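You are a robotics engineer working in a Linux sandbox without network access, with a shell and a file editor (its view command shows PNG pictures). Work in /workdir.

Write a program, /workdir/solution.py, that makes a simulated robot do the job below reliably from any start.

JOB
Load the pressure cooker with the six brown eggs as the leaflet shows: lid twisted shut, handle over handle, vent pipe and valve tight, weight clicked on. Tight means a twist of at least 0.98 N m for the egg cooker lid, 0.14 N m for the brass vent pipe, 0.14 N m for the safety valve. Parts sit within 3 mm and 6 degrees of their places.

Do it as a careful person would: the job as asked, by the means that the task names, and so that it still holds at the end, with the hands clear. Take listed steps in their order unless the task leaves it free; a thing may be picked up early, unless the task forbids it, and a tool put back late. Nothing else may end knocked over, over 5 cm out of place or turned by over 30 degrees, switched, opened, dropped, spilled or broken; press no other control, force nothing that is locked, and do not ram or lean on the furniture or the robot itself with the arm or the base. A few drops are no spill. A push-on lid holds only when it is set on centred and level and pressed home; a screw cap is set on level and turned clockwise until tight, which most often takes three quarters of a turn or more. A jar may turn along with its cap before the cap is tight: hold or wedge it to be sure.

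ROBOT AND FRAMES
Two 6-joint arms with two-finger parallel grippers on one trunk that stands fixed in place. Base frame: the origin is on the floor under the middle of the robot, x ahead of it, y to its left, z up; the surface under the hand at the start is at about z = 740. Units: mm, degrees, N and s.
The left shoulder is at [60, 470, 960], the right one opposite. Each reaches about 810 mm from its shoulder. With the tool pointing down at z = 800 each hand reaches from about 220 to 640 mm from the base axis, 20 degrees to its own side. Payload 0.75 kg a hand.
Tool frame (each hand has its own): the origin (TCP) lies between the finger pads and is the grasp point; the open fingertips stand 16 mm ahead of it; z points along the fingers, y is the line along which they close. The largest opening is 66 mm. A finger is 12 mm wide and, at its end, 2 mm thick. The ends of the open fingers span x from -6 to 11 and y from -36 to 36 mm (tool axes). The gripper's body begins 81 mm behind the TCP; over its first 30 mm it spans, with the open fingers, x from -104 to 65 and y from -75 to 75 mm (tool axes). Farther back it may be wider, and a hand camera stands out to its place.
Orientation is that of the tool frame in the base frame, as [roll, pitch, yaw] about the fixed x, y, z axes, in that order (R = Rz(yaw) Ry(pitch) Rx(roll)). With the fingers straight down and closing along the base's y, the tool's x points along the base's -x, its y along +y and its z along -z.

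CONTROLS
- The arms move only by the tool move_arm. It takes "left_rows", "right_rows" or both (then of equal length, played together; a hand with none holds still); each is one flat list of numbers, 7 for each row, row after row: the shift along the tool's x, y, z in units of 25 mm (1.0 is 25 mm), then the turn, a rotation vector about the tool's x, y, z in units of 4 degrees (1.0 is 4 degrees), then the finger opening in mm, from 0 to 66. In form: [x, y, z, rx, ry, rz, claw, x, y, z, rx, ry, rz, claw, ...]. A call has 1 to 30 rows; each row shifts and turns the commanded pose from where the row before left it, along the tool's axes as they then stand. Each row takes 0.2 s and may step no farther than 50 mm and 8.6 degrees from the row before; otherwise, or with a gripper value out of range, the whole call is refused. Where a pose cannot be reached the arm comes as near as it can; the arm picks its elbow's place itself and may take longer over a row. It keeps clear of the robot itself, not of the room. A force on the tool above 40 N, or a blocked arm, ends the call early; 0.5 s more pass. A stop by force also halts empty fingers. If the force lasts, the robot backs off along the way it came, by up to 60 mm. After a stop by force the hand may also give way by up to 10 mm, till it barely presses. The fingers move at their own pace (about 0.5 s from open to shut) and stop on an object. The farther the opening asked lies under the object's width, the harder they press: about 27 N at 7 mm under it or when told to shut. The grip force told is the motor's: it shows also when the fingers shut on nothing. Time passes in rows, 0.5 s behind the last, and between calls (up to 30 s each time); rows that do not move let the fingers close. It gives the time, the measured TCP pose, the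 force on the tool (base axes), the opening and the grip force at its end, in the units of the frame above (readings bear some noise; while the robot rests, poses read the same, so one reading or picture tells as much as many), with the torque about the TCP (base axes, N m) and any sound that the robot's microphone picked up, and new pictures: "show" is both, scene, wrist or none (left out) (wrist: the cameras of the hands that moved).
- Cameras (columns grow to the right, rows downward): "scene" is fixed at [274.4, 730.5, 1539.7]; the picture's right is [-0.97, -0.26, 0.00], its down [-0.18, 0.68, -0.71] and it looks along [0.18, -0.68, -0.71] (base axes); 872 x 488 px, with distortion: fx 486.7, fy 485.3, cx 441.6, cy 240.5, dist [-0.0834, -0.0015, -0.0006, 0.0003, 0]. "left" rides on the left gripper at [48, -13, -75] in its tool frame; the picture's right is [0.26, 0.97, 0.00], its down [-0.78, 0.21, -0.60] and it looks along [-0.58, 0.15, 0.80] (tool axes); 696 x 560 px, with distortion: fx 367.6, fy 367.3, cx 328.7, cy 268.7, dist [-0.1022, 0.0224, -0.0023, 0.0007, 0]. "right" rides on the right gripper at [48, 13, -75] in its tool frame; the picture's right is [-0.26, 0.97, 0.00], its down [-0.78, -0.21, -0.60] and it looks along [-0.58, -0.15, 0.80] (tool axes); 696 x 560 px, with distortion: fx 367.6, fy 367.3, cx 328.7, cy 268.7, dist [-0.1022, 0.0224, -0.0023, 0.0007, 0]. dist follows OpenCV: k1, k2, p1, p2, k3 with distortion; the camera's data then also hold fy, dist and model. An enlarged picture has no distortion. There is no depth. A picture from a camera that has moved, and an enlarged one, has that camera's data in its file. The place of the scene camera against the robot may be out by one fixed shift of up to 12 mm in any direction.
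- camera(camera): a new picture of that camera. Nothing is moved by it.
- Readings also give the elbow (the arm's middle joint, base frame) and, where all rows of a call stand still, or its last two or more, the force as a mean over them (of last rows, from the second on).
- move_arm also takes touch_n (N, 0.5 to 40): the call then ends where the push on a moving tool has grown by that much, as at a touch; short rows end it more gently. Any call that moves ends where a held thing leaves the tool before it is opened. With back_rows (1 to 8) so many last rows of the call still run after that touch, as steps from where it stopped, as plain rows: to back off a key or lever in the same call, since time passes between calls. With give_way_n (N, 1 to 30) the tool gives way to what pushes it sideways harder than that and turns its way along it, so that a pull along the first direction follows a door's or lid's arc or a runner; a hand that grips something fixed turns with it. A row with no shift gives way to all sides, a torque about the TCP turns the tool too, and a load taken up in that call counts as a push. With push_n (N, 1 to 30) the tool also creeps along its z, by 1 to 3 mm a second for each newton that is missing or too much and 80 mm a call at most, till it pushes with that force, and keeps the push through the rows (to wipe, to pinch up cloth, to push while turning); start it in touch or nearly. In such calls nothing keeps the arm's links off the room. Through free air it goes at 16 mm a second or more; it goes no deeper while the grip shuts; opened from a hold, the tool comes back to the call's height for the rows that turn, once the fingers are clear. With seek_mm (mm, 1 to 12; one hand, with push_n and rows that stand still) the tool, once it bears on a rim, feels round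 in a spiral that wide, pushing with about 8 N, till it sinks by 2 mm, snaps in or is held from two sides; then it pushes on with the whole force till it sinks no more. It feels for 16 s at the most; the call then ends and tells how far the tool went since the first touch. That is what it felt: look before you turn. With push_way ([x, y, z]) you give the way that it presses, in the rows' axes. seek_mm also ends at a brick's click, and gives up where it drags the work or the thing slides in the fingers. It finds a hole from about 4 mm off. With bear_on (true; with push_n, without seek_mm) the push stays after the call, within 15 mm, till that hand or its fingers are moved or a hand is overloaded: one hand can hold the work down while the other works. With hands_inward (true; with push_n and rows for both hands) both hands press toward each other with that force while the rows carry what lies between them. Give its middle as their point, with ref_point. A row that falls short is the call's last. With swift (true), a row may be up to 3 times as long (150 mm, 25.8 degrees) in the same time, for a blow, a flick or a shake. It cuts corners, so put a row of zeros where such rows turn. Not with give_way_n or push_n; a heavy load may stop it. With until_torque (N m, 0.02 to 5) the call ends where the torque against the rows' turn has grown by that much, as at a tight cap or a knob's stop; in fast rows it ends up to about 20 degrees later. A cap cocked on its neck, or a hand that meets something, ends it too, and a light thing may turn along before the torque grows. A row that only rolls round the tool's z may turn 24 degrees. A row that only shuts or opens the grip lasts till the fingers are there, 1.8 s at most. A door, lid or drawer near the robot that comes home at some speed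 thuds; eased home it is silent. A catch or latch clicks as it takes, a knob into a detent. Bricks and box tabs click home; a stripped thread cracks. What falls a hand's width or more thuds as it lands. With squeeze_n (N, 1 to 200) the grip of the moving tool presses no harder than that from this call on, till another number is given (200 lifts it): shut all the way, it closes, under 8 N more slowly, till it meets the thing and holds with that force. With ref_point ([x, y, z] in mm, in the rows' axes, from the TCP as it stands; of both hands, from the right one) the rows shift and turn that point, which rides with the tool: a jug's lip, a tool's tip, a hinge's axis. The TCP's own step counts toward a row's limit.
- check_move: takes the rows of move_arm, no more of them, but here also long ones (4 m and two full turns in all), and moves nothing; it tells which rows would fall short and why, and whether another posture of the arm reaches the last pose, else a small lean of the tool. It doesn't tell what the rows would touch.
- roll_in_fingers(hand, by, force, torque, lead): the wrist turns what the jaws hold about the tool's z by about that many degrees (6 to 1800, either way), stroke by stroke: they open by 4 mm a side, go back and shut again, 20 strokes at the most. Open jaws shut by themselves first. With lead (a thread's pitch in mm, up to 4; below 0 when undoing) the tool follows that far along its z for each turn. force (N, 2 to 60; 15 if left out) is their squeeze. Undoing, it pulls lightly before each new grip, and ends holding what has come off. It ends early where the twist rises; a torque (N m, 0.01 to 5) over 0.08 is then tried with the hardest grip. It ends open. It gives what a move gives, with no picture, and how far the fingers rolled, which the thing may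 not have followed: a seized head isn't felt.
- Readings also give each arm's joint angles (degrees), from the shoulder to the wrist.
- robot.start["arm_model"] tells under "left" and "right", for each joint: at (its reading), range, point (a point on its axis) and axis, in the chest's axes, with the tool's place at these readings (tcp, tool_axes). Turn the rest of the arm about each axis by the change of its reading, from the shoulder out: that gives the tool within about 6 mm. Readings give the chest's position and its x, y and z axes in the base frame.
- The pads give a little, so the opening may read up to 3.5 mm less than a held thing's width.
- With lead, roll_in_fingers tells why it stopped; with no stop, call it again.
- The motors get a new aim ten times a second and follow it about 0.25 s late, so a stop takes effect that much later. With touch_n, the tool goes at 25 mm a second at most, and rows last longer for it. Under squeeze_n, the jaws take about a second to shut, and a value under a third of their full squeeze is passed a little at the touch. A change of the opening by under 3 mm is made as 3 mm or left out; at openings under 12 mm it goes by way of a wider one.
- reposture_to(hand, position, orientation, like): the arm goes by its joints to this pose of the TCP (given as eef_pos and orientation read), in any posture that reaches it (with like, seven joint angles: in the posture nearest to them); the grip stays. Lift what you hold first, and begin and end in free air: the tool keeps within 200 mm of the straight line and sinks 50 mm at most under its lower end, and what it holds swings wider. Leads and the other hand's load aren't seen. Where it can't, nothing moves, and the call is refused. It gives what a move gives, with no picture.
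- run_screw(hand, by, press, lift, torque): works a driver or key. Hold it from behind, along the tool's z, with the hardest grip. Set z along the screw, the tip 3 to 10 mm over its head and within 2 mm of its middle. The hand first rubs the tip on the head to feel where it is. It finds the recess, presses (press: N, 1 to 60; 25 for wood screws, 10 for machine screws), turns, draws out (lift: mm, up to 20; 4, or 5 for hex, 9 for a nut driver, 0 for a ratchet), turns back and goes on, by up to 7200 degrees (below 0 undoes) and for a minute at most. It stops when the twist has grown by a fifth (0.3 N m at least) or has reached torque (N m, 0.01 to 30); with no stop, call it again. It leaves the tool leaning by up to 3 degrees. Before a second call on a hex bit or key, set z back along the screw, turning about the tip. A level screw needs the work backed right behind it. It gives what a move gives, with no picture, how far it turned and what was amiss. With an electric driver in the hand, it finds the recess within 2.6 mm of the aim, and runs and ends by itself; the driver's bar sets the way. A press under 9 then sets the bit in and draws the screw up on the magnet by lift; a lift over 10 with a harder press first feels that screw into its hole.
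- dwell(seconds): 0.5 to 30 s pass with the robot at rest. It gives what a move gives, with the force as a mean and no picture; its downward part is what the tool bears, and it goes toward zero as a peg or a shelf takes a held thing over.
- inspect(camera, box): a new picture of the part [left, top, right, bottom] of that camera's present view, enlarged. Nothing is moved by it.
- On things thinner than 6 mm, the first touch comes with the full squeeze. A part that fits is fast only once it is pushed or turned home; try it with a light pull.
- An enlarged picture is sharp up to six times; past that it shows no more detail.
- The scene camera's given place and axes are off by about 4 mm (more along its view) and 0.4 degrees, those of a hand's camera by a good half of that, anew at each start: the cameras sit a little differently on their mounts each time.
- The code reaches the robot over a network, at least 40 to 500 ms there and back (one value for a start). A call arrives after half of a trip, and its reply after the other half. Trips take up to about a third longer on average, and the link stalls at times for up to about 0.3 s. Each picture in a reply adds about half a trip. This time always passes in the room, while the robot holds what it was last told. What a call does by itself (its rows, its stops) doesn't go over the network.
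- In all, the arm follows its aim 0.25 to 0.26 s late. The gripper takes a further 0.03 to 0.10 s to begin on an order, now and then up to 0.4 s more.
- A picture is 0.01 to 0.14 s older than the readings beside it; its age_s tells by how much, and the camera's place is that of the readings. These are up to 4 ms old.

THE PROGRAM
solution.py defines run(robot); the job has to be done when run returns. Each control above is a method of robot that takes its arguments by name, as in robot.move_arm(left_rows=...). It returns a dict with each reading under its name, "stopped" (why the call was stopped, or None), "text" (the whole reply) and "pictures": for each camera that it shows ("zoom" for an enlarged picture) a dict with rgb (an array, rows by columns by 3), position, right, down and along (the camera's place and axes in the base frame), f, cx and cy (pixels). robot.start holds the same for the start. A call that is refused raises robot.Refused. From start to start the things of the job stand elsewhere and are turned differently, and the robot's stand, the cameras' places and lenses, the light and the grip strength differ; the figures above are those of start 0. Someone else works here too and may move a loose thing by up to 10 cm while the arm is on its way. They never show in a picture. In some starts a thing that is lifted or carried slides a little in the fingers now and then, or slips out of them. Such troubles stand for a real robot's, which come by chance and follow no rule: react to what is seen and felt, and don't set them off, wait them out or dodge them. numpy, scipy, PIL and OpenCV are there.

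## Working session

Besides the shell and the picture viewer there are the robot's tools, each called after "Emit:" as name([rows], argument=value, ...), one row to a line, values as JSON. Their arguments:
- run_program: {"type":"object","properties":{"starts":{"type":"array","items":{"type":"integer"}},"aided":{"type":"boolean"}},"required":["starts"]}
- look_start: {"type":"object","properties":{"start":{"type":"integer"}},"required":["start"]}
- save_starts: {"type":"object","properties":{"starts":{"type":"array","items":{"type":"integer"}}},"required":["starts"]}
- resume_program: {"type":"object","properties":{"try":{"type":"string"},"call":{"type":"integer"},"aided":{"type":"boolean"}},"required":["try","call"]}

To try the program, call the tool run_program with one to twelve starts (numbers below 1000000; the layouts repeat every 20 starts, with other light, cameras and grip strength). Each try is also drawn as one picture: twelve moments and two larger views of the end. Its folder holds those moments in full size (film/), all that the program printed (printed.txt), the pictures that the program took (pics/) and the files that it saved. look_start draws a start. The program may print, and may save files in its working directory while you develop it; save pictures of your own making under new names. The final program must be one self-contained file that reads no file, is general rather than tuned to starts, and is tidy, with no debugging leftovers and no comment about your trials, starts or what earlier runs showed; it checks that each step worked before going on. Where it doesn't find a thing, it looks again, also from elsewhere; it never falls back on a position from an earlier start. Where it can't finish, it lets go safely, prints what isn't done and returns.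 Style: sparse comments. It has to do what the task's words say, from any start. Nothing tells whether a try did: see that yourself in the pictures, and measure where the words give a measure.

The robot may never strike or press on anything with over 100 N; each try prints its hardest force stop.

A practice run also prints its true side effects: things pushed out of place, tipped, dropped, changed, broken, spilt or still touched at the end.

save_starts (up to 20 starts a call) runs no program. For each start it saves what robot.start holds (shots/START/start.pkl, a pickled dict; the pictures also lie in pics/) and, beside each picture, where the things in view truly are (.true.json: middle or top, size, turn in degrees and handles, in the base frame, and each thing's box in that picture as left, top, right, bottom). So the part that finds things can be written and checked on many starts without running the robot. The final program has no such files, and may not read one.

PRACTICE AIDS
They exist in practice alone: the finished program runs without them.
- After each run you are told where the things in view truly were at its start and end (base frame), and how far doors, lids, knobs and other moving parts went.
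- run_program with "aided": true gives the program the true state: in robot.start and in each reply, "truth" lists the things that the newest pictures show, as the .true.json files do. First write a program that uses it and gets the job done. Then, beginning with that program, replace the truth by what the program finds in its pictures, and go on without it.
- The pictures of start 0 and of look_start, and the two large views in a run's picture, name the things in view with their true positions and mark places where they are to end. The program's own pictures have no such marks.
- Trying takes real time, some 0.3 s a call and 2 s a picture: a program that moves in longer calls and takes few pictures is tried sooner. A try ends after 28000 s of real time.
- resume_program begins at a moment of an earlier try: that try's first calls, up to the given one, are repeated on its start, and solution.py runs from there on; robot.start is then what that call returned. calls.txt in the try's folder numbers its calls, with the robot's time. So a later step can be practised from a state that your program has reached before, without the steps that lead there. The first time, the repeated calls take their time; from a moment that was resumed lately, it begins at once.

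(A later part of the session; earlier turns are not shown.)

```bash
cd /workdir && cat src/e_arm.py src/f_cell.py
```

```text
# ---------------------------------------------------------------- arms

class Arm:
    """Moves the true tool pose: allows for joint offsets, sag and the joints' dead band."""

    JOINTS = [0, 1, 3, 4, 5, 6]
    BAND = np.array([0.27, 0.85, 0.5, 0.17, 0.1, 0.34])
    FLEX = np.array([1.0] * 3 + [0.2] * 3)
    NOISE = np.array([0.55] * 3 + [0.12] * 3)

    def __init__(self, robot, side, world):
        self.robot, self.side, self.world = robot, side, world
        start, model = robot.start, robot.start['arm_model'][side]
        chest = frame(start['chest position'], np.array(start['chest axes']).T)
        self.zero, self.limits, points, axes = (np.array(model[key], float)[self.JOINTS]
                                                for key in ('at', 'range', 'point', 'axis'))
        self.points = apply(chest, points)
        self.axes = axes @ chest[:3, :3].T / norm(axes, axis=1)[:, None]
        self.tool = chest @ frame(model['tcp'], Rotation.from_matrix(np.array(model['tool_axes']).T).as_matrix())
        self.shoulder = self.points[1]
        self.hand = np.sign(self.shoulder[1])
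        self.offset = world.add([1.2, 1.2, 1.2, 2.5, 1.5, 2.0])
        self.flex = world.add(self.FLEX)
        self.seat = world.add([2.2] * 3 + [0.3] * 3)
        self.reading, self.load = self.tool, None
        self.read(start)
        camera = start['pictures'][side]
        view = Rotation.from_matrix(np.array([camera['right'], camera['down'], camera['along']]).T).as_matrix()
        self.mount = inverse(self.reading) @ frame(camera['position'], view)
        self.jaws = Thing(world, 'fingers', [])
        self.jaws.put(self.pose, 0, 0, 0, 0, self)
        self.jaws.shown, self.opening = False, 66.0
        self.drift = np.r_[0, -0.5, 0, -0.5, 0, 0, self.BAND]
        self.drift_cover = np.diag(np.r_[np.full(6, 0.4), 0.25 * self.BAND] ** 2)
        self.command, self.slack, self.synced = self.reading, np.zeros(6), True
        self.drags = [4.0]

    def forward(self, q):
        """Tool pose and Jacobian."""
        chain, axes, points = np.eye(4), np.empty((6, 3)), np.empty((6, 3))
        for j in range(6):
            axes[j], points[j] = chain[:3, :3] @ self.axes[j], apply(chain, self.points[j])
            turn = rot(self.axes[j] * (q[j] - self.zero[j]))
            chain = chain @ frame(self.points[j] - turn @ self.points[j], turn)
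        pose = chain @ self.tool
        return pose, np.vstack([np.radians(np.cross(axes, pose[:3, 3] - points)).T, axes.T])

    def solve(self, pose, q):
        for _ in range(30):
            reached, jacobian = self.forward(q)
            error = between(reached, pose)
            if np.abs(error).max() < 0.02:
                return q
            step = np.linalg.solve(jacobian.T @ jacobian + 1e-4 * np.eye(6), jacobian.T @ error)
            q = q + step * min(1, 25 / np.abs(step).max())
        return None

    def posture(self, pose, margin=0.0):
        """Joint readings that put the true tool at `pose` with the elbow up, or None."""
        wrist = apply(pose, [0, 0, -200]) - self.shoulder
        if not 200 < norm(wrist) < 600 - margin:
            return None
        pose = nudged(pose, -self.world.state[self.flex])
        outward = bearing(wrist)
        seed = np.array([-self.hand * outward, 20, 90, 0, 70, self.hand * wrap(bearing(-pose[:3, 0]) - outward)])
        q = self.solve(pose, seed)
        if q is None:
            return None
        q = wrap(q - self.world.state[self.offset])
        inside = np.all((q > self.limits[:, 0] + 3) & (q < self.limits[:, 1] - 3))
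        return q if inside and q[2] > 15 and q[4] > 15 and abs(q[3]) < 80 else None

    def read(self, reply):
        key = self.side + '_'
        axes = Rotation.from_euler('xyz', reply[key + 'orientation'], degrees=True).as_matrix()
        before, self.reading = self.reading, frame(reply[key + 'eef_pos'], axes)
        way = between(before, self.reading)
        self.world.reset(self.flex, self.FLEX, np.exp(-(norm(way[:3]) + 2 * norm(way[3:])) / 400))
        joints = np.array(reply[key + 'joint angles'], float)[self.JOINTS]
        refined = self.solve(self.reading, joints)
        self.q = joints if refined is None or np.abs(refined - joints).max() > 1 else refined
        self.gap, self.force = reply[key + 'finger_gap'], np.array(reply[key + 'force'])
        self.moment, self.reply = np.array(reply[key + 'moment']), reply

    def linked(self):
        """True tool pose, and how it depends on the filter's state."""
        state = self.world.state
        pose, jacobian = self.forward(self.q + state[self.offset])
        link = np.zeros((6, len(state)))
        link[:, self.offset], link[:, self.flex] = jacobian, np.eye(6)
        return nudged(pose, state[self.flex]), link

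    @property
    def pose(self):
        return self.linked()[0]

    @property
    def place(self):
        return self.pose[:3, 3]

    def camera_seat(self):
        return nudged(self.mount, self.world.state[self.seat])

    @property
    def camera(self):
        return self.pose @ self.camera_seat()

    def picture(self):
        """A new picture with the fingers masked. They also show how the camera sits."""
        picture = Picture(self.robot.camera(camera=self.side)['pictures'][self.side])
        if self.gap > 62 and not self.load:
            self.jaws.shape = [Wire(on_finger(edge, side, self.gap), closed=False)
                               for edge in FINGER_EDGES for side in (1, -1)]
            self.world.track(self, self.jaws, picture, 0.8)
        for piece in FINGER_BULK:
            for side in (1, -1):
                picture.block(apply(inverse(self.camera_seat()), on_finger(piece, side, self.gap)))
        return picture

    def learn(self, command, travel):
        """Updates sag and dead band from how far the joints stopped short of their command."""
        back = inverse(self.forward(self.q)[1])
        field = np.minimum(travel / 120 + 0.03, 3) * np.array([1.3] * 3 + [0.2] * 3) ** 2
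        keep = np.r_[np.ones(6), np.full(6, np.exp(-travel / 600))]
        self.drift[6:] = self.BAND + keep[6:] * (self.drift[6:] - self.BAND)
        self.drift_cover *= np.outer(keep, keep)
        self.drift_cover[:6, :6] += back * field @ back.T
        self.drift_cover[6:, 6:] += np.diag((1 - keep[6:] ** 2) * (0.25 * self.BAND) ** 2)
        link = np.hstack([np.eye(6), np.diag(self.slack)])
        noise = back * self.NOISE ** 2 @ back.T + np.diag((self.BAND * (np.abs(self.slack) < 1)) ** 2)
        gain = self.drift_cover @ link.T @ inverse(link @ self.drift_cover @ link.T + noise)
        self.drift += gain @ (command - self.q - link @ self.drift)
        self.drift_cover -= gain @ link @ self.drift_cover

    def loosen(self, degrees):
        self.drift_cover[:6, :6] += np.diag((degrees * np.array([0.2, 1, 1, 0.7, 0.7, 0.2])) ** 2)

    def aim(self, q):
        return q + self.drift[:6] + self.drift[6:] * self.slack

    def resync(self):
        """The robot has set its own aim: the next free move tells where that lies."""
        self.command, self.slack, self.synced = self.reading, np.zeros(6), False

    def send(self, poses, **options):
        """Plays commanded poses. True if the call ran through."""
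        for first in range(0, len(poses), 30):
            rows, last = [], self.command
            for pose in poses[first:first + 30]:
                step = both(last[:3, :3].T) @ between(last, pose)
                rows += [*(step[:3] / 25), *(step[3:] / 4), self.opening]
                last = pose
            reply = self.robot.move_arm(**{self.side + '_rows': [float(v) for v in rows]}, **options)
            self.command = last
            self.read(reply)
            stopped = reply['stopped'] or 'out of reach' in reply['text']
            if stopped:
                self.resync()
            if self.load and self.gap < self.held_gap - 5:
                raise Mishap(f'the {self.load.name} slipped out')
            if stopped:
                return False
        return True

    @property
    def support(self):
        """Upward force on the hand beyond the friction of a descent."""
        return self.force[2] - np.percentile(self.drags[-9:], 70)

    def follow(self, path, touch=None, **options):
        """Takes the joints along `path`. With `touch`, False if that many newtons hold the hand up."""
        poses, last, start = [self.command], self.q, self.reading
        for q in path:
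            self.slack = np.clip(self.slack + (q - last) / 0.12, -1, 1)
            pose, last = self.forward(self.aim(q))[0], q
            step = between(poses[-1], pose)
            parts = int(max(norm(step[:3]) / 48, norm(step[3:]) / 8.3)) + 1
            poses += [nudged(poses[-1], step * k / parts) for k in range(1, parts)] + [pose]
        through = self.send(poses[1:], **options)
        if not through and touch is None:
            raise Mishap(f'the {self.side} arm was stopped on its way')
        end = self.forward(last)[0]
        way, self.lag = between(start, end), between(self.reading, end)
        free = through and (touch is None or self.support < touch)
        if free and self.synced:
            self.learn(self.aim(last), norm(way[:3]) + 2 * norm(way[3:]))
            if way[2] < -2 * span(way) - 3 and (touch is None or self.support < 1):
                self.drags.append(self.force[2])
        elif free and touch is None:
            self.command, self.synced = self.forward(self.aim(self.q))[0], True
            self.loosen(0.2)
        return free

    def go(self, pose, speed=40.0, **options):
        """Moves the true tool in a straight line to `pose`, `speed` mm a row at most."""
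        goal = self.posture(pose)
        if goal is None:
            raise Mishap(f'the {self.side} hand cannot reach {pose[:3, 3].round()}')
        start, end = self.forward(self.q)[0], self.forward(goal)[0]
        via = [self.forward(self.q + (goal - self.q) * t)[0] for t in np.linspace(0, 1, 5)]
        turn = sum(norm(between(a, b)[3:]) for a, b in zip(via, via[1:]))
        count = int(1.25 * max(norm(end[:3, 3] - start[:3, 3]) / speed, turn / min(7.5, speed / 3))) + 1
        path = []
        for t in np.arange(1, count + 1) / count:
            t -= 0.04 * np.sin(2 * np.pi * t)
            q = self.q + (goal - self.q) * t
            on_line = self.solve(frame(start[:3, 3] * (1 - t) + end[:3, 3] * t, self.forward(q)[0][:3, :3]), q)
            path.append(q if on_line is None else on_line)
        return self.follow(path, **options)

    def near(self, pose):
        """`pose`, drawn towards the shoulder as far as it takes to reach it."""
        for _ in range(20):
            if self.posture(pose, 4) is not None:
                break
            pose = moved(pose, 8 * heading(bearing(self.shoulder - pose[:3, 3])))
        return pose

    def rise(self, height, speed=20.0):
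        if height > 0:
            self.go(self.near(moved(self.pose, height * UP)), speed)

    def lower(self, pose, beyond=0.0, step=8.0, touch=3.0):
        """Comes straight down to `pose`, or `beyond` it, in short steps. False where it meets something."""
        height = self.place[2] - pose[2, 3]
        for up in np.linspace(height, -beyond, int(max(height + beyond, 0) / step) + 2)[1:]:
            if not self.go(moved(pose, up * UP), 5, touch=touch):
                return False
        return True

    def take(self, thing, heft):
        """From now on the hand bears a thing of about `heft` newtons."""
        self.load, self.held_gap, self.unloaded = thing, self.gap, (self.drags, heft)
        self.drags = [np.median(self.drags[-9:]) - heft]
        self.loosen(0.2 * heft)

    def unload(self):
        self.load, (self.drags, heft) = None, self.unloaded
        self.loosen(0.2 * heft)

    def fingers(self, opening, rows=1, **options):
        self.opening = float(opening)
        self.send([self.command] * rows, **options)

    def shut(self, squeeze):
        self.fingers(0, squeeze_n=squeeze)
        for _ in range(4):
            before = self.gap
            self.fingers(0, 2)
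            if abs(self.gap - before) < 0.4:
                break


# ---------------------------------------------------------------- looking and handling

class Cell:
    """Both arms and the parts, with what every step needs: looking, reaching, gripping."""

    # x, y (towards the arm's own side), z, yaw and lean of the hand; the first four are always taken
    VIEWS = [(330, 290, 1060, 0, 0), (370, 150, 1050, -35, 8), (450, 250, 1020, -75, 10), (440, 230, 1020, 70, -10),
             (460, 280, 1050, 0, 0), (350, 400, 1030, 0, 0), (350, 160, 1030, 0, 0), (480, 400, 1030, -40, 0),
             (400, 330, 980, 30, -10), (380, 100, 1040, -60, 5)]

    def __init__(self, robot):
        self.robot, self.world = robot, World()
        world = self.world
        self.left, self.right = Arm(robot, 'left', world), Arm(robot, 'right', world)
        self.pot = Thing(world, 'pot', POT, period=360)
        self.lid = Thing(world, 'lid', LID, period=360)
        self.rack = Thing(world, 'rack', RACK, period=60)
        self.eggs = [Thing(world, f'egg {k + 1}', EGG, 33) for k in range(6)]
        self.pipe = Thing(world, 'vent pipe', PIPE, 12)
        self.valve = Thing(world, 'safety valve', VALVE, 12, 60)
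        self.weight = Thing(world, 'weight', WEIGHT)
        self.view = None

    def look(self, arm):
        """Takes a picture and refines all that it shows. Returns the things seen."""
        self.view = arm.picture()
        things = sorted(self.world.present(), key=lambda thing: (not thing.carried, -thing.radius))
        for thing in things:
            thing.disturb(0.1 * thing.carried)
        return [thing for thing in things if thing.watched and self.world.track(arm, thing, self.view)]

    def survey(self):
        self.park(self.left)
        for arm, kinds in ((self.right, [[self.rack], [self.pot], self.eggs]),
                           (self.left, [[self.lid], [self.valve], [self.weight], [self.pipe]])):
            for count, (x, y, z, yaw, lean) in enumerate(self.VIEWS):
                if count >= 4 and all(thing.base is not None for kind in kinds for thing in kind):
                    break
                arm.go(down([x, y * arm.hand, z], yaw * arm.hand, lean))
                self.look(arm)
                for kind in kinds:
                    missing = [thing for thing in kind if thing.base is None]
                    if missing:
                        self.world.search(arm, missing, self.view, arm.place, 400)
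            self.park(arm)
        missing = [thing.name for thing in self.world.things if thing.base is None]
        if missing:
            raise Trouble('not found: ' + ', '.join(missing))
        self.front = min(thing.place[0] for thing in self.world.present())

    def find(self, arm, thing):
        """Looks at a thing. If it is not where it was, looks around for it and returns False."""
        before = thing.place
        if thing in self.look(arm):
            return norm(thing.place - before) < 12
        if self.world.search(arm, [thing], self.view, before, 135):
            return False
        outward = bearing(before - arm.shoulder)
        for yaw, back, height in ((0, 50, 1010), (70, 50, 1010), (-70, 50, 1010), (0, 150, 1040), (140, 40, 1000),
                                  (-140, 40, 1000), (0, -40, 1000)):
            place = [*(before - back * heading(outward + yaw))[:2], height]
            self.travel(arm, arm.near(down(place, outward + yaw)))
            if thing in self.look(arm) or self.world.search(arm, [thing], self.view, before, 180):
                return False
        raise Trouble(f'the {thing.name} cannot be found')

    def travel(self, arm, pose, speed=40.0):
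        """Goes up, over everything, and down to `pose`."""
        top = max(thing.heights()[1] for thing in self.world.present() if not thing.carried)
        height = top + 15 + (arm.place[2] - arm.load.heights()[0] if arm.load else 22)
        if span(pose[:3, 3] - arm.place) > 12 or norm(between(arm.pose, pose)[3:]) > 8:
            arm.rise(height - arm.place[2], 0.6 * speed)
            if pose[2, 3] < height:
                arm.go(arm.near(moved(pose, (height - pose[2, 3]) * UP)), speed)
        arm.go(pose, speed)

    def park(self, arm):
        if self.world.present():
            arm.rise(980 - arm.place[2])
        arm.go(down([260, 400 * arm.hand, 1060], 0))

    def watch(self, arm, place, yaw, away=290, height=1020):
        """Brings a free hand to where its camera overlooks `place` along `yaw`."""
        arm.opening = 66.0
        self.travel(arm, arm.near(down([*(place - away * heading(yaw))[:2], height], yaw, 10)))

    def room(self, pose, gap, skip=()):
        """How far the hand at `pose` stays from the things."""
        points = apply(pose, hand_points(gap))
        return min(thing.distance(points).min() for thing in self.world.present()
                   if thing not in skip and not thing.carried)

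    def choose(self, arm, thing, grips, gap, lift):
        """The first of the grips (poses relative to the thing) that is in reach and has room."""
        best = None
        for grip in grips:
            pose = self.footing(thing) @ grip
            if arm.posture(pose, 8) is not None and arm.posture(moved(pose, lift * UP), 4) is not None:
                room = self.room(pose, gap, [thing])
                if room > 6:
                    return grip
                best = max(best or (-99, 0), (room, grip), key=lambda item: item[0])
        if not best or best[0] < 0:
            raise Trouble(f'there is no way to take the {thing.name}')
        return best[1]

    @staticmethod
    def footing(thing):
        return flat(thing.place, thing.yaw if thing.period else 0)

    def reach(self, arm, thing, grips, gap, lift):
        """Brings the open fingers round a thing, looking at it on the way down."""
        for _ in range(5):
            grip = self.choose(arm, thing, grips, gap, lift)
            arm.opening = 66.0
            self.travel(arm, arm.near(moved(self.footing(thing) @ grip, 85 * UP)))
            if not self.find(arm, thing):
                continue
            arm.opening = gap
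            arm.go(moved(self.footing(thing) @ grip, 45 * UP), 20)
            if not self.find(arm, thing):
                continue
            if arm.lower(self.footing(thing) @ grip):
                return
            arm.rise(50)
            thing.disturb()
        raise Trouble(f'the hand does not get to the {thing.name}')

    def grasp(self, arm, thing, grips, width, squeeze, lift=60.0):
        gap = min(66, width + 16)
        self.reach(arm, thing, grips, gap, lift)
        arm.shut(squeeze)
        if abs(arm.gap - width) > 4:
            arm.fingers(gap)
            thing.disturb()
            raise Mishap(f'the grip on the {thing.name} missed')

    def pick(self, arm, thing, grips, width, squeeze, lift, heft=0.3):
        self.grasp(arm, thing, grips, width, squeeze, lift)
        thing.put(thing.pose, 1.5, 2, 1.5, 2, arm)
        arm.take(thing, heft)
        self.note('gripped', thing)  # dev
        arm.rise(lift, 12)
        self.check_load(arm)
        self.note('lifted', thing)  # dev

    def check_load(self, arm):
        if arm.load not in self.look(arm) and arm.load not in self.look(arm):
            raise Mishap(f'the {arm.load.name} does not sit well in the hand')

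    def release(self, arm, opening, onto, shift=1.5, turn=2.0, rise=1.5, lean=0.3):
        """Opens the hand on a thing that has been set down."""
        thing = arm.load
        thing.put(flat(thing.place, thing.yaw), shift, turn, rise, lean, onto)
        arm.unload()
        arm.fingers(opening, 3)
```

```bash
cd /workdir && cat src/g_job.py src/z_run.py dbg.py crop.py
```

```text
# ---------------------------------------------------------------- the job

class Job(Cell):
    HITCH, PIVOT = 178.0, 30.0
    EGG_LEAN, EGG_SEAT, FLOOR = -6.0, 17.2, 4.0
    TWIST, LEVER = 26.0, 150.0

    def station(self, arm, reach, skip):
        """The free place nearest to the pot where `arm` reaches all over it."""
        ring = np.vstack([lathe([(95, z)], 36) for z in (BOARD + 5, BOARD + 17, BOARD + 30)])
        others = [thing for thing in self.world.present() if thing not in skip]
        places = [np.array([x, y, 0.0]) for x in self.front + np.arange(55, 160, 5) for y in range(-300, 301, 5)]
        costs = [(span(place - self.pot.place) + 12 * max(0, span(place - arm.shoulder) - reach), place)
                 for place in places]
        for _, place in sorted(costs, key=lambda item: item[0]):
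            if min(thing.distance(ring + place).min() for thing in others) > 14:
                return place + BOARD * UP
        raise Trouble('there is no room for the pot')

    def grip_pot(self):
        grips = [down([self.HITCH, 0, 76], 180, lean) for lean in (0, -12, -24, 12)]
        self.grasp(self.right, self.pot, grips, 29, 200, 30)
        self.hitch = inverse(self.right.pose) @ self.pot.pose

    def slide_pot(self, place, yaw=None):
        """Slides the gripped pot like a trailer: along its handle, or about a point just beyond its middle."""
        arm, pot = self.right, self.pot

        def pivot():
            return pot.place - self.PIVOT * heading(pot.yaw)

        def haul(poses):
            path = [arm.posture(pose) for pose in poses]
            if any(q is None for q in path):
                raise Mishap('the pot cannot be slid that way')
            arm.follow(path, touch=-np.inf)

        def move(shift, turn):
            start, centre = flat([*pot.place[:2], BOARD], pot.yaw) @ inverse(self.hitch), pivot()
            count = int(max(span(shift) / 10, abs(turn) / 3)) + 1
            poses = [moved(turned(start, centre, turn * k / count * UP), shift * k / count) for k in range(1, count + 1)]
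            haul(poses)
            if span(arm.lag) > 5:
                haul([moved(poses[-1], arm.lag[:3] * [part, part, 0]) for part in (0.5, 1)])
            reached = arm.pose @ self.hitch
            pot.put(flat([*reached[:2, 3], BOARD], bearing(reached[:3, 0])), 5, 3, 0.4, 0.4)

        way = place - self.PIVOT * heading(pot.yaw if yaw is None else yaw) - pivot()
        if span(way) > 15:
            move(np.zeros(3), wrap(bearing(way) - pot.yaw, 180))
            move(heading(pot.yaw) * (way @ heading(pot.yaw)), 0)
        if yaw is not None:
            move(np.zeros(3), wrap(yaw - pot.yaw))

    def leave_pot(self):
        self.right.fingers(56, 2)
        self.right.rise(90)
        yaw = self.pot.yaw - 180
        self.travel(self.right, self.right.near(down([*(self.pot.place - 170 * heading(yaw))[:2], 1020], yaw, 5)))
        self.find(self.right, self.pot)

    def fetch_pot(self):
        """Brings the pot within the right arm's reach."""
        for _ in range(3):
            place = self.station(self.right, 522, [self.pot])
            if span(place - self.pot.place) < 22:
                return
            self.grip_pot()
            self.slide_pot(place)
            self.leave_pot()
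        raise Trouble('the pot does not come within reach')

    def load_rack(self):
        arm, rack, pot = self.right, self.rack, self.pot
        outward = bearing(rack.place - arm.shoulder) - rack.yaw
        grips = [down([0, 0, 86], outward + turn, lean) @ frame([-3, 0, 0])
                 for lean in (0, 12, 24) for turn in (0, 30, -30)]
        self.pick(arm, rack, grips, 21, 200, 120, 1.2)
        self.watch(self.left, pot.place, -75)
        self.find(self.left, pot)
        yaw = rack.yaw + wrap(pot.yaw + 30 - rack.yaw, 60) - pot.yaw

        def hand(height):
            return flat(pot.place + height * UP, pot.yaw + yaw) @ inverse(rack.local)

        self.travel(arm, hand(POT_TOP + 35), 25)
        self.check_load(arm)
        if not self.find(self.left, pot):
            raise Mishap('the pot was moved')
        if arm.lower(hand(60)):
            self.check_load(arm)
            arm.lower(hand(self.FLOOR), 10)
        self.check_load(arm)
        self.note('set down', rack)  # dev
        if rack.place[2] > BOARD + self.FLOOR + 6:
            raise Mishap('the rack does not go down into the pot')
        self.release(arm, 45, pot)
        arm.rise(90)
        self.park(self.left)
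        self.look(arm)

    def hole(self, number):
        first = self.pot.yaw + wrap(self.rack.yaw - self.pot.yaw - 30, 60) + 30
        way = heading(first + 60 * number)
        return self.rack.place + HOLE_RING * way + (PLATE + self.EGG_SEAT) * UP, bearing(-way)

    def load_egg(self, egg, number):
        arm = self.right
        outward = bearing(egg.place - arm.shoulder)
        roll = wrap(self.hole(number)[1] - bearing(self.pot.place - arm.shoulder))
        yaws = sorted(range(0, 360, 15), key=lambda yaw: abs(wrap(yaw - outward) - np.clip(roll, -130, 130)))
        grips = [down([0, 0, -1.5], yaw, self.EGG_LEAN) @ frame([-3, 0, -11.5]) for yaw in yaws]
        self.pick(arm, egg, grips, 42, 8, 45, 0.6)

        def hand(height):
            place, yaw = self.hole(number)
            pose = down([0, 0, 0], yaw, self.EGG_LEAN)
            return moved(pose, place + height * UP - apply(pose, egg.local[:3, 3]))

        self.travel(arm, hand(100), 28)
        self.check_load(arm)
        arm.go(hand(55), 12)
        self.check_load(arm)
        self.note('over', egg)  # dev
        arm.lower(hand(10)) and arm.lower(hand(0), 1, 4)
        self.note(f'set down {egg.place - self.hole(number)[0]}', egg)  # dev
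        if norm(egg.place - self.hole(number)[0]) > 5:
            raise Mishap('the egg does not go into its hole')
        self.release(arm, 50, self.rack, lean=2)
        self.note('released', egg)  # dev
        self.rack.disturb(0.2)
        arm.rise(8, 5)
        arm.rise(90, 10)
        self.look(arm)
        self.note('left', egg)  # dev

    def lift_lid(self):
        """Lifts the lid and slides the pot over to the left arm."""
        place = self.station(self.left, 535, [self.pot, self.lid, self.rack, *self.eggs])
        self.grip_pot()
        grips = [down([65, 0, 40.5], 0, lean) @ frame([-3, 0, -12]) for lean in (15, 25)]
        self.pick(self.left, self.lid, grips, 27.5, 200, 150, 3)
        self.slide_pot(place, bearing(self.right.shoulder - place) + 25)
        self.leave_pot()

    def set_lid(self):
        arm, lid, pot = self.left, self.lid, self.pot
        self.watch(self.right, pot.place, pot.yaw + 150, 250, 980)
        self.find(self.right, pot)

        def hand(height):
            return flat(pot.place + (LID_SEAT + height) * UP, pot.yaw + self.TWIST) @ inverse(lid.local)

        arm.go(arm.near(hand(65)), 20)
        arm.go(hand(40), 8)
        self.check_load(arm)
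        self.look(self.right)
        self.note('over', lid)  # dev
        arm.lower(hand(17))
        self.look(self.right)
        self.note('close', lid)  # dev
        arm.lower(hand(0), 6, 5)
        self.note('set down', lid)  # dev
        self.release(arm, 50, pot, 1.5, 1.5, 3, 1.5)
        arm.rise(70, 10)
        self.look(self.right)
        self.look(arm)
        self.note('released', lid)  # dev
        self.note('released', pot)  # dev

    def twist(self):
        """How far the lid's handle still stands from the pot's."""
        return wrap(self.lid.yaw - self.pot.yaw)

    def turn_lid(self):
        arm, lid, pot = self.right, self.lid, self.pot
        ears = [down([-117, 0, 82], 0, lean) @ frame([-3, 0, -13]) for lean in (25, 35)]
        self.grasp(self.left, pot, ears, 56, 200, 45)
        self.reach(arm, lid, [down([self.LEVER, 0, 36], 180, lean) for lean in (0, 12, 24)], 44, 45)
        start, centre, turn = arm.pose, pot.place, self.twist() - 2 + np.degrees(8 / self.LEVER)
        self.note('ready', lid)  # dev
        for part in np.arange(1, 6) / 5:
            arm.follow([arm.posture(turned(start, centre, -(part - k) * turn * UP)) for k in (0.15, 0.1, 0.05, 0)], touch=-np.inf)
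            self.note('turning', lid)  # dev
            self.note('turning', pot)  # dev
        lid.put(pot.pose @ flat(LID_SEAT * UP, 4), 0.5, 3, 0.5, 0.2, pot)
        pot.disturb()
        arm.fingers(66)
        self.left.fingers(66, 2)
        self.left.rise(70)
        arm.rise(60)
        self.look(arm)
        self.note('turned', lid)  # dev
        self.note('turned', pot)  # dev

    def scissors(self, twist, radius=140.0, roll=14.0):
        """The grip across both handles, rolled so that it can press the lid's past the pot's."""
        offset = radius * np.radians(twist) + 6
        tips = np.array([radius, offset / 2, 79])
        return [turned(down(tips, 180, lean) @ frame([-3, 0, -17.5]), tips, [roll, 0, 0]) for lean in (0, 12)]

    def tighten_lid(self):
        arm, lid, pot = self.right, self.lid, self.pot
        self.reach(arm, pot, self.scissors(self.twist()), 66, 45)
        arm.shut(20)
        arm.go(arm.pose, touch=-np.inf)
        arm.shut(20)
        twist = (arm.gap - 38.4) / 2.5
        self.note(f'tight {twist}', lid)  # dev
        self.note('tight', pot)  # dev
        arm.fingers(66, 2)
        arm.rise(85)
        self.seal(twist)
        self.look(arm)

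    def seal(self, twist):
        """From now on the lid stands for the whole cooker."""
        lid, pot = self.lid, self.pot
        lid.put(flat([*lid.place[:2], BOARD + LID_SEAT], pot.yaw + twist), 3, 3, 0.5)
        pot.put(lid.pose @ flat(-LID_SEAT * UP, -twist), 0, 0, 0, 0, lid)
        lid.rest, pot.watched = LID_SEAT, False
        for thing in (self.rack, *self.eggs):
            thing.shown = False

    def boss(self, at):
        return apply(self.lid.pose, at + BOSS_TOP * UP)

    def bring(self, part, at):
        arm = self.left
        outward = bearing(part.place - arm.shoulder) - bearing(self.footing(part)[:3, 0])
        yaws = sorted(range(0, 360, 60), key=lambda yaw: abs(wrap(yaw - outward)))
        self.pick(arm, part, [down([0, 0, 20], yaw) @ frame([-0.7, 0, 0]) for yaw in yaws], 24, 200, 40)

        def hand(height):
            pose = down([0, 0, 0], bearing(self.boss(at) - arm.shoulder) + 40)
            return moved(pose, self.boss(at) + height * UP - apply(pose, apply(part.local, [0, 0, -STUD])))

        self.travel(arm, hand(55), 25)
        self.check_load(arm)
        arm.lower(hand(28))
        self.check_load(arm)
        self.note('over', part)  # dev
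        self.note('over', self.lid)  # dev
        arm.lower(hand(4))
        self.note(f'boss {self.boss(at)}', part)  # dev
        return hand


def run(robot):
    Cell(robot).survey()
"""development hooks: logging, drawing, checkpoints"""
import sys, os, io, time, pickle, numpy as np, cv2
sys.path.insert(0,'/workdir')
import core
from core import *
np.set_printoptions(suppress=True,precision=1,linewidth=220)
SHAPES=['POT','RACK','LID','EGG','PIPE','VALVE','WEIGHT']
class D: notes=True; jl=[]; n=0; calls=0; im=None; cell=None; verbose=True; robot=None; truth={}; draw=True; save=True; out='.'; lines=[]
class Pk(pickle.Pickler):
    def persistent_id(s,o):
        if isinstance(o,(Spy,Fake)): return ('robot',)
        if isinstance(o,Picture): return ('none',)
        if isinstance(o,list):
            for n in SHAPES:
                if o is getattr(core,n): return ('shape',n)
        if isinstance(o,Solid):
            for n in SHAPES:
                for i,p in enumerate(getattr(core,n)):
                    if o is p: return ('piece',n,i)
class Un(pickle.Unpickler):
    def persistent_load(s,p):
        if p[0]=='robot': return D.robot
        if p[0]=='none': return None
        return getattr(core,p[1]) if p[0]=='shape' else getattr(core,p[1])[min(p[2],len(getattr(core,p[1]))-1)]
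def dump(o,f):
    with open(f,'wb') as h: Pk(h).dump(o)
def load(f):
    with open(f,'rb') as h: return Un(h).load()
def true_pose(t):
    n=t['name']; c=np.array(t['centre'],float); a=t['yaw']+270; z=t['foot_top_z'][0]
    if 'pot' in n: return 'pot',np.r_[(c-48.5*heading(a))[:2],z],a
    if 'lid' in n: return 'lid',np.r_[(c-58.5*heading(a))[:2],z],a
    if 'rack' in n: return 'rack',np.r_[c[:2],z],t['yaw']
    if 'egg' in n: return 'egg',c,0
    if 'pipe' in n: return 'vent pipe',np.r_[c[:2],z+8],0
    if 'valve' in n: return 'safety valve',np.r_[c[:2],z+8],t['yaw']
    if 'weight' in n: return 'weight',np.r_[c[:2],z],0
    return None,None,None
class Fake:
    def __init__(s,reply): s.reply=reply
    def camera(s,**k): return s.reply
class Spy:
    def __init__(s,robot): s.r=robot; s.start=robot.start; s.Refused=robot.Refused
    def __getattr__(s,name):
        f=getattr(s.r,name)
        def call(**k):
            r=f(**k); D.calls+=1
            extra=[l for l in r.get('text','').split('\n') if l and not l.startswith(('left_','right_','chest','clock')) and 'joints allow a turn' not in l]
            if name!='camera' and (extra or r.get('stopped')): print(f'   [{D.calls}] {name}',{a:b for a,b in k.items() if 'rows' not in a},'|',r.get('stopped'),'|',' / '.join(extra)[:400])
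            if name=='camera' and k['camera']!='scene':
                flush(); D.n+=1; D.last=r
                if D.save: dump((D.cell,k['camera'],r),f'look{D.n:03d}.pkl')
                print(f'  look {D.n} [{D.calls}] {k["camera"]} at',getattr(D.cell,k['camera']).place)
            if 'truth' in r: D.truth=r['truth']
            return r
        return call
def flush():
    if D.im is not None: cv2.imwrite(f'{D.out}/look{D.n:03d}.jpg',D.im,[1,88])
    D.im=None
    if D.lines and D.verbose: print('     '+'; '.join(D.lines))
    D.lines=[]
def report(w,kind,arm,thing,pic,fit,ok):
    if D.im is None and D.draw: D.im=cv2.resize(pic.rgb[:,:,::-1],None,fx=1.5,fy=1.5,interpolation=cv2.INTER_CUBIC)
    if not fit.count or thing.name=='fingers' and ok and fit.surprise<1: return
    seen,match=fit_last[id(fit)] if id(fit) in fit_last else w.last
    px=(pic.pixels(seen)+.5)*1.5-.5
    if D.draw and (ok or kind=='track'):
        for p,m in zip(px,match): cv2.circle(D.im,tuple(np.rint(p*4).astype(int)),5,((0,255,0) if m else (255,0,0)) if ok else (0,0,255),-1,cv2.LINE_AA,2)
        cv2.putText(D.im,f'{thing.name[:5]} {fit.share:.2f}/{fit.surprise:.0f}',tuple(np.clip(px.mean(0),10,1100).astype(int)),0,.45,(255,255,0) if ok else (0,0,255),1,cv2.LINE_AA)
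    st=w.state; w.state=fit.state; p=thing.local if thing.carried else thing.pose; w.state=st
    txt=f'{"" if kind=="track" else "S:"}{"" if ok else "NO "}{thing.name} {fit.share:.2f}/{fit.surprise:.0f}/{fit.count}'
    if thing.name!='fingers' and (not thing.name.startswith('egg') or kind!='track' or thing.carried): txt+=f' {p[:3,3]}'+(f' {bearing(p[:3,0])%thing.period:.1f}' if thing.period else '')+(f' t{tilt(p):.1f}' if tilt(p)>.6 else '')
    if ok or kind=='track' or fit.share>.35: D.lines.append(txt)
fit_last={}
_fit=World.fit
def fit(w,*a,**k):
    r=_fit(w,*a,**k)
    if len(fit_last)>50: 
        for key in list(fit_last)[:30]: del fit_last[key]
    if r.count: fit_last[id(r)]=w.last
    return r
World.fit=fit; World.report=report
def status(c,truth=None):
    flush()
    T=[true_pose(t) for t in (truth or [])]
    for t in c.world.present():
        line=f'   {t.name:13s}{t.place} yaw {t.yaw%(t.period or 360):.1f} tilt {tilt(t.pose):.1f}'
        m=[(norm(p-t.place),p,a) for n,p,a in T if n and t.name.startswith(n)]
        if m: _,p,a=min(m,key=lambda x:x[0]); line+=f'  err {t.place-p}'+(f' {wrap(t.yaw-a,t.period):.1f}' if t.period else '')
        print(line)
    for a in(c.left,c.right): print('  ',a.side,'off',c.world.state[a.offset].round(2).tolist(),'sd',np.sqrt(np.diag(c.world.cover)[a.offset]).round(2).tolist(),'seat',c.world.state[a.seat])
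_follow=Arm.follow
def follow(a,path,touch=None,**k):
    flush(); q0=a.q.copy(); d0=a.drift.copy()
    try: return _follow(a,path,touch,**k)
    finally:
        cmd=a.solve(a.command,a.q)
        if cmd is not None:
            D.jl.append(dict(n=D.calls,side=a.side,q0=q0,q=a.q.copy(),path=np.array(path),cmd=cmd,slack=a.slack.copy(),drift=d0,F=a.force,M=a.moment,load=a.load and a.load.name,touch=touch,J=a.forward(a.q)[1]))
        print(f'   [{D.calls}] {a.side[0]} n{len(path)} at {a.place} lag {getattr(a,"lag",0)} F {a.force} M {a.moment.round(2).tolist()} gap {a.gap}'+('' if touch is None else f' supp {a.support:.1f}'))
Arm.follow=follow
_fingers=Arm.fingers
def fingers(a,o,*r,**k):
    flush(); _fingers(a,o,*r,**k); print(f'   [{D.calls}] {a.side[0]} fingers {o} {k} gap {a.gap} force {a.reply[a.side+"_gripper_force"]} at {a.place}')
Arm.fingers=fingers
OUT=sys.stdout
def say(*a): print(*a); print(*a,file=OUT)
def truth(c,names=None):
    r=D.robot.camera(camera='scene'); flush()
    for t in r.get('truth',[]):
        n,p,a=true_pose(t)
        if n and (not names or n in names): print('   TRUTH',n,p,a%360,'tilt',t['tilt'],t['foot_top_z'],{k:v for k,v in t.items() if k not in('name','centre','size','yaw','tilt','foot_top_z','box')})
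def note(c,tag,thing):
    flush(); line=f'   NOTE {tag}: {thing.name} est {thing.place} yaw {thing.yaw%360:.1f} tilt {tilt(thing.pose):.1f} {np.degrees(thing.pose[:2,2])}'
    if D.truth and D.notes:
        r=D.robot.camera(camera='scene'); T=[(norm(p-thing.place),p,a,t) for t in r['truth'] for n,p,a in [true_pose(t)] if n and thing.name.startswith(n)]
        if T: _,p,a,t=min(T,key=lambda x:x[0]); line+=f' | true {p} yaw {a%360:.0f} tilt {t["tilt"]} z {t["foot_top_z"]} '+str({k:v for k,v in t.items() if k not in('name','centre','size','yaw','tilt','foot_top_z','box')} or '')
    print(line)
Cell.note=note
def main(robot,f,cls,resume=None):
    import contextlib,traceback
    global OUT; OUT=sys.stdout
    with open('log.txt','w') as h, contextlib.redirect_stdout(h):
        t=time.time()
        try: f(begin(robot,cls,resume))
        except Exception: flush(); say(traceback.format_exc()[-700:])
        pickle.dump(D.jl,open('jl.pkl','wb')); D.jl=[]
        flush(); say(f'calls {D.calls} looks {D.n} cpu {time.process_time():.0f} wall {time.time()-t:.0f}')
def begin(robot,cls=None,resume=None):
    D.robot=Spy(robot); D.truth=robot.start.get('truth'); D.n=0; D.calls=0; D.im=None; D.lines=[]
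    if resume: D.cell,D.calls,D.n=load(resume)
    else: D.cell=cls(D.robot)
    return D.cell
def check(name):
    flush(); dump((D.cell,D.calls,D.n),f'ck_{name}.pkl'); print(f'== checkpoint {name} call {D.calls}')
"""crop.py run look thing [half_mm] ... -> pics/m.png : raw and overlay crops round a thing"""
import sys; from dbg import *
D.robot=Fake(None)
tiles=[]
for spec in sys.argv[2:]:
    n,name,half=spec.split(':'); half=float(half)
    c,side,r=load(f'runs/{sys.argv[1]}/look{int(n):03d}.pkl'); arm=getattr(c,side); arm.robot=Fake(r)
    for t in c.world.things: t.watched=getattr(t,'watched',True)
    D.draw=False; c.look(arm); pic=c.view
    t=getattr(c,name.split('@')[0]); at=np.array(eval(name.split('@')[1]),float) if '@' in name else t.solids[0].middle
    view=inverse(arm.camera); ctr=apply(view@t.pose,at); px=pic.pixels(ctr); h=half*pic.focal/ctr[2]; k=200/h
    M=np.array([[k,0,200-k*px[0]],[0,k,200-k*px[1]]]); im=cv2.warpAffine(pic.rgb[:,:,::-1],M,(400,400),flags=cv2.INTER_CUBIC); ov=im.copy()
    World.SPACING=2.5
    for o in c.world.present():
        pts,_,free,_,_=c.world.edges(arm,o,pic); q=pic.pixels(apply(view@o.pose,pts[free]))@M[:,:2].T+M[:,2]
        for p in q:
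            if 0<p[0]<400 and 0<p[1]<400: cv2.circle(ov,tuple(np.rint(p*4).astype(int)),4,(0,255,0),-1,cv2.LINE_AA,2)
    World.SPACING=7
    cv2.putText(im,f'{spec} {200/half:.1f}px/mm',(4,14),0,.45,(255,255,0)); tiles.append(np.vstack([im,ov]))
cv2.imwrite('pics/m.png',np.hstack(tiles))
```

```bash
cd /workdir && ls runs/027_start26 | head -80 | tr '\n' ' ' && cat runs/027_start26/log.txt | cut -c1-260 | tail -90
```

```text
calls.txt ck_pipein.pkl ck_pipeover.pkl film film.png jl.pkl log.txt look078.jpg look078.pkl look079.jpg look079.pkl look080.jpg look080.pkl look081.jpg look081.pkl look082.jpg look082.pkl look083.jpg look083.pkl look084.jpg look084.pkl look085.jpg look085.pkl look086.jpg look086.pkl look087.jpg look087.pkl look088.jpg look088.pkl pics printed.txt solution.py   look 78 [516] right at [409.5 -64.5 924.3]
     lid 0.62/2/238 [438.5  68.9 841.9] 258.9
   [517] r n1 at [409.4 -64.8 932.6] lag [ 0.2  0.4 -0.5 -0.1  0.   0.3] F [-0.8  0.1 -4.2] M [0.03, -0.09, -0.07] gap 66.1
   [518] r n6 at [ 289.  -105.1  961.6] lag [-1.9  0.6 -1.1 -0.4  0.6  0.1] F [5.  7.6 0.1] M [-0.09, -0.04, 0.05] gap 66.1
  look 79 [519] right at [ 289.  -105.1  961.6]
     lid 0.82/3/193 [441.7  73.  841.9] 257.7
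   [520] l n6 at [384.9 366.9 932. ] lag [ 0.   1.6  0.2  0.1 -0.3  0.5] F [-6.1  1.1 -0.6] M [0.05, 0.06, 0.01] gap 66.1
   [521] l n2 at [381.5 368.4 868.7] lag [ 3.5  0.1  0.3 -0.1 -0.5 -0.1] F [ 1.3 -1.   1.5] M [0.06, 0.01, -0.07] gap 66.1
  look 80 [522] left at [381.5 368.4 868.7]
     weight 0.74/1/70 [383.7 238.6 751.8]; safety valve 0.79/1/70 [384.2 303.3 764.1] 59.9; vent pipe 0.74/1/70 [384.7 368.5 764. ]
   [523] l n3 at [385.3 367.4 828.2] lag [0.2 1.  0.8 0.1 0.2 0.3] F [ 1.  -1.2  3. ] M [0.01, 0.06, 0.02] gap 40.0
  look 81 [524] left at [385.3 367.4 828.2]
     weight 0.74/1/33 [383.8 238.6 751.8]; safety valve 0.84/1/70 [384.3 303.4 764.1] 59.9; vent pipe 0.72/2/66 [384.8 368.6 763.9]
   [525] l n2 at [383.  368.2 818.8] lag [ 2.5  0.5  2.3 -0.1 -0.8  0.4] F [-3.1  2.1  1.7] M [0.03, 0.09, -0.12] gap 40.0 supp -1.1
   [526] l n2 at [386.9 366.3 814.6] lag [-1.4  2.3 -0.8  0.2  0.3 -0.2] F [ 1.5 -0.6  3. ] M [0.03, 0.09, -0.08] gap 40.0 supp 0.2
   [527] l n3 at [386.6 367.5 805.9] lag [-1.1  1.1  0.3  0.1  0.  -0.1] F [-0.9 -0.3  1.5] M [-0.04, -0.05, 0.1] gap 40.0 supp -1.3
   [528] l n2 at [387.6 367.7 800.1] lag [-2.1  0.9 -1.3  0.1  0.   0. ] F [ 0.8 -1.7  3.1] M [0.05, 0.1, 0.09] gap 40.0 supp 0.0
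   [529] l n3 at [386.1 367.9 790.6] lag [-0.6  0.7  0.7  0.1  0.  -0.1] F [ 1.4 -0.2  2.9] M [0.05, 0.07, 0.0] gap 40.0 supp -0.1
   [530] l n2 at [386.  368.1 784.2] lag [-0.5  0.5 -0.3  0.2  0.1 -0. ] F [ 0.7 -0.9  2.1] M [0.07, 0.09, -0.02] gap 40.0 supp -0.9
   [531] l fingers 0 {'squeeze_n': 200} gap 22.7 force 33.1 at [385.2 368.2 783.5]
   [532] l fingers 0 {} gap 22.7 force 33.5 at [385.1 368.2 783.5]
   NOTE gripped: vent pipe est [384.8 368.6 763.9] yaw 3.1 tilt 0.0 [ 0. -0.] | true [379. 370. 764.] yaw 0 tilt 0 z [756.0, 798.0] 
   [534] l n5 at [384.2 370.4 822.7] lag [ 1.  -2.2  0.7 -0.4 -0.1 -0.6] F [ 1.7  0.1 -4.5] M [-0.08, -0.1, -0.05] gap 22.7
  look 82 [535] left at [384.2 370.4 822.7]
     vent pipe 0.74/1/55 [ 0.9  0.1 20.6] t0.8; weight 0.77/1/24 [383.7 238.6 751.8]; safety valve 0.86/1/70 [384.2 303.4 764. ] 59.9
   NOTE lifted: vent pipe est [383.5 370.4 802.8] yaw 3.6 tilt 1.1 [ 0.9 -0.6] | true [379. 372. 804.] yaw 0 tilt 0 z [796.0, 838.0] 
   [537] l n9 at [385.  373.3 930.1] lag [-0.4 -3.   0.6 -0.1  0.3 -0.3] F [-0.2 -0.1 -5.4] M [0.03, -0.06, 0.04] gap 22.7
   [538] l n16 at [442.7  72.1 959.3] lag [ 0.3  0.8  2.7 -0.6  0.  -0.6] F [-11.   11.8  -3.8] M [-0.14, 0.06, -0.05] gap 22.7
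  look 83 [539] left at [442.7  72.1 959.3]
     vent pipe 0.66/0/56 [ 0.8  0.1 20.8] t1.0; lid 0.72/2/174 [441.2  73.1 841.9] 258.0; weight 0.63/0/70 [383.6 238.6 751.8]; safety valve 0.87/1/70 [384.1 303.5 764.1] 59.8
   [540] l n2 at [442.8  71.7 949.3] lag [-0.4  1.3  2.  -0.6 -0.3  0. ] F [  9.9 -10.5   1.7] M [0.1, 0.05, 0.07] gap 22.7 supp -0.4
   [541] l n2 at [445.2  74.9 939.3] lag [-2.7 -1.9  4.2 -0.3 -0.2  0.1] F [ 13.7 -12.4   0.8] M [0.09, 0.04, 0.03] gap 22.7 supp -1.1
   [542] l n2 at [444.4  74.8 935. ] lag [-1.9 -1.8  0.6 -0.2 -0.1  0.1] F [ 13.7 -12.    1.6] M [0.11, 0.02, -0.11] gap 22.7 supp -0.3
  look 84 [543] left at [444.4  74.8 935. ]
     vent pipe 0.73/0/56 [ 0.8  0.1 20.8] t1.2; lid 0.69/3/167 [441.6  73.1 841.9] 257.9; weight 0.62/1/57 [383.5 238.6 751.7]; safety valve 0.71/0/39 [384.  303.5 764.1] 59.8
   NOTE over: vent pipe est [443.3  75.3 914.1] yaw 356.5 tilt 1.5 [ 1.4 -0.6] | true [440.  76. 915.] yaw 0 tilt 0 z [907.0, 950.0] 
   NOTE over: lid est [441.6  73.1 842. ] yaw 257.9 tilt 0.1 [-0.   0.1] | true [439.2  74.4 842. ] yaw 259 tilt 0 z [842.0, 896.0] 
   [546] l n3 at [442.2  72.7 926.4] lag [ 0.3  0.2  0.9 -0.1  0.   0.1] F [ 13.3 -12.1   0.2] M [0.03, 0.1, -0.01] gap 22.7 supp -1.7
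   [547] l n2 at [441.9  72.9 918.6] lag [ 0.6 -0.   1.   0.   0.1 -0.1] F [  9.8 -10.    0.8] M [0.05, 0.04, -0.05] gap 22.7 supp -1.0
   [548] l n2 at [441.8  73.8 912.1] lag [ 0.7 -0.9 -0.3  0.  -0.2 -0.1] F [ 0.5 -1.5  2.6] M [0.11, 0.03, 0.08] gap 22.7 supp 0.4
   NOTE boss [441.5  73.1 879. ]: vent pipe est [441.   74.  891.3] yaw 356.7 tilt 1.4 [ 1.3 -0.4] | true [438.  76. 892.] yaw 0 tilt 0 z [884.0, 926.0] 
== checkpoint pipeover call 549
  look 85 [550] right at [ 288.9 -105.3  961.4]
     NO vent pipe 0.35/1/68 [ 0.7  0.1 21.2] t1.1; lid 0.75/5/183 [441.7  73.2 842. ] 257.9
   [551] l n2 at [442.   74.  907.6] lag [ 0.6 -1.   0.2  0.  -0.1  0.3] F [-1.  -0.1  3.1] M [0.05, 0.09, 0.08] gap 22.7 supp 0.9
   NOTE h 0: vent pipe est [441.2  74.2 886.8] yaw 356.3 tilt 1.3 [ 1.2 -0.4] | true [438.  76. 888.] yaw 0 tilt 0 z [880.0, 922.0] 
   [553] l n1 at [443.6  73.1 906.5] lag [-1.  -0.1 -1.6  0.3  0.3  0. ] F [ 0.1 -0.5  2.2] M [0.01, 0.08, -0.06] gap 22.7 supp 0.0
   NOTE h -3: vent pipe est [443.   73.1 885.6] yaw 356.6 tilt 0.9 [ 0.8 -0.1] | true [440.  74. 887.] yaw 0 tilt 0 z [879.0, 921.0] 
   [555] l n2 at [443.   73.1 903.4] lag [-0.4 -0.1 -1.5 -0.   0.1 -0.1] F [ 0.6 -0.6  5.9] M [-0.03, 0.17, -0.1] gap 22.7 supp 3.7
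   NOTE h -6: vent pipe est [442.3  73.2 882.5] yaw 356.7 tilt 1.1 [ 1.  -0.4] | true [439.  75. 884.] yaw 0 tilt 0 z [876.0, 918.0] 
  look 86 [557] right at [ 288.6 -105.3  961.4]
     NO vent pipe 0.39/1/68 [ 0.8  0.1 21.5] t1.1; lid 0.76/4/179 [441.7  73.2 842. ] 257.9
  look 87 [558] left at [443.1  73.1 903.3]
     vent pipe 0.68/0/54 [ 1.   0.1 20.9] t1.5; lid 0.72/1/135 [441.7  73.3 842. ] 257.9; weight 0.55/0/43 [383.7 238.6 751.7]
== checkpoint pipein call 558
   [559] roll_in_fingers {'hand': 'left', 'by': 360, 'force': 15, 'torque': 0.2, 'lead': 1.0} | the arm has no room for the strokes | fingers rolled: 244.0 / strokes: 5 / stopped: the arm has no room for the strokes
[441.1  73.9 900.2] [  45.6   44.1   52.5    0.8   84.7 -150.9] [ 4.3 -5.3  0.7] [ 0.1 -0.   0.1] 22.9 919.4
   NOTE rolled: vent pipe est [442.1  73.5 879.3] yaw 166.2 tilt 1.7 [-1.7  0.2] | true [438.  75. 883.] yaw 0 tilt 0 z [875.0, 917.0] 
   [561] roll_in_fingers {'hand': 'left', 'by': 360, 'force': 15, 'torque': 0.2, 'lead': 1.0} | the twist at the wrist rose to the torque asked for | fingers rolled: 81.0 / strokes: 3 / stopped: the twist at the wrist rose to the torque asked for
[441.6  73.2 887.3] [  46.    44.9   53.5   -0.2   83.1 -124.4] [ 0.  -0.6  0.1] [-0.1 -0.  -0. ] 66.1 991.7
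   NOTE rolled: vent pipe est [442.9  73.7 866.4] yaw 192.1 tilt 2.7 [-2.4 -1.3] | true [439.  74. 883.] yaw 0 tilt 0 z [875.0, 917.0] 
   [563] roll_in_fingers {'hand': 'left', 'by': 360, 'force': 15, 'torque': 0.2, 'lead': 1.0} | None | fingers rolled: 10.0 / strokes: 3
[439.8  73.2 890.6] [  46.3   44.2   54.1   -0.6   82.9 -164.8] [ 1.  -1.5  0.4] [-0.  -0.1  0.1] 65.5 1065.6
   NOTE rolled: vent pipe est [441.1  73.  869.7] yaw 151.3 tilt 2.6 [-2.6 -0.4] | true [439.  74. 883.] yaw 0 tilt 0 z [875.0, 917.0] 
  look 88 [565] right at [ 288.5 -105.4  961.5]
     NO vent pipe 0.27/5/54 [ 1.1  0.2 21.4] t1.3; lid 0.54/11/174 [441.7  73.2 842. ] 257.9
calls 565 looks 88 cpu 5 wall 313
```

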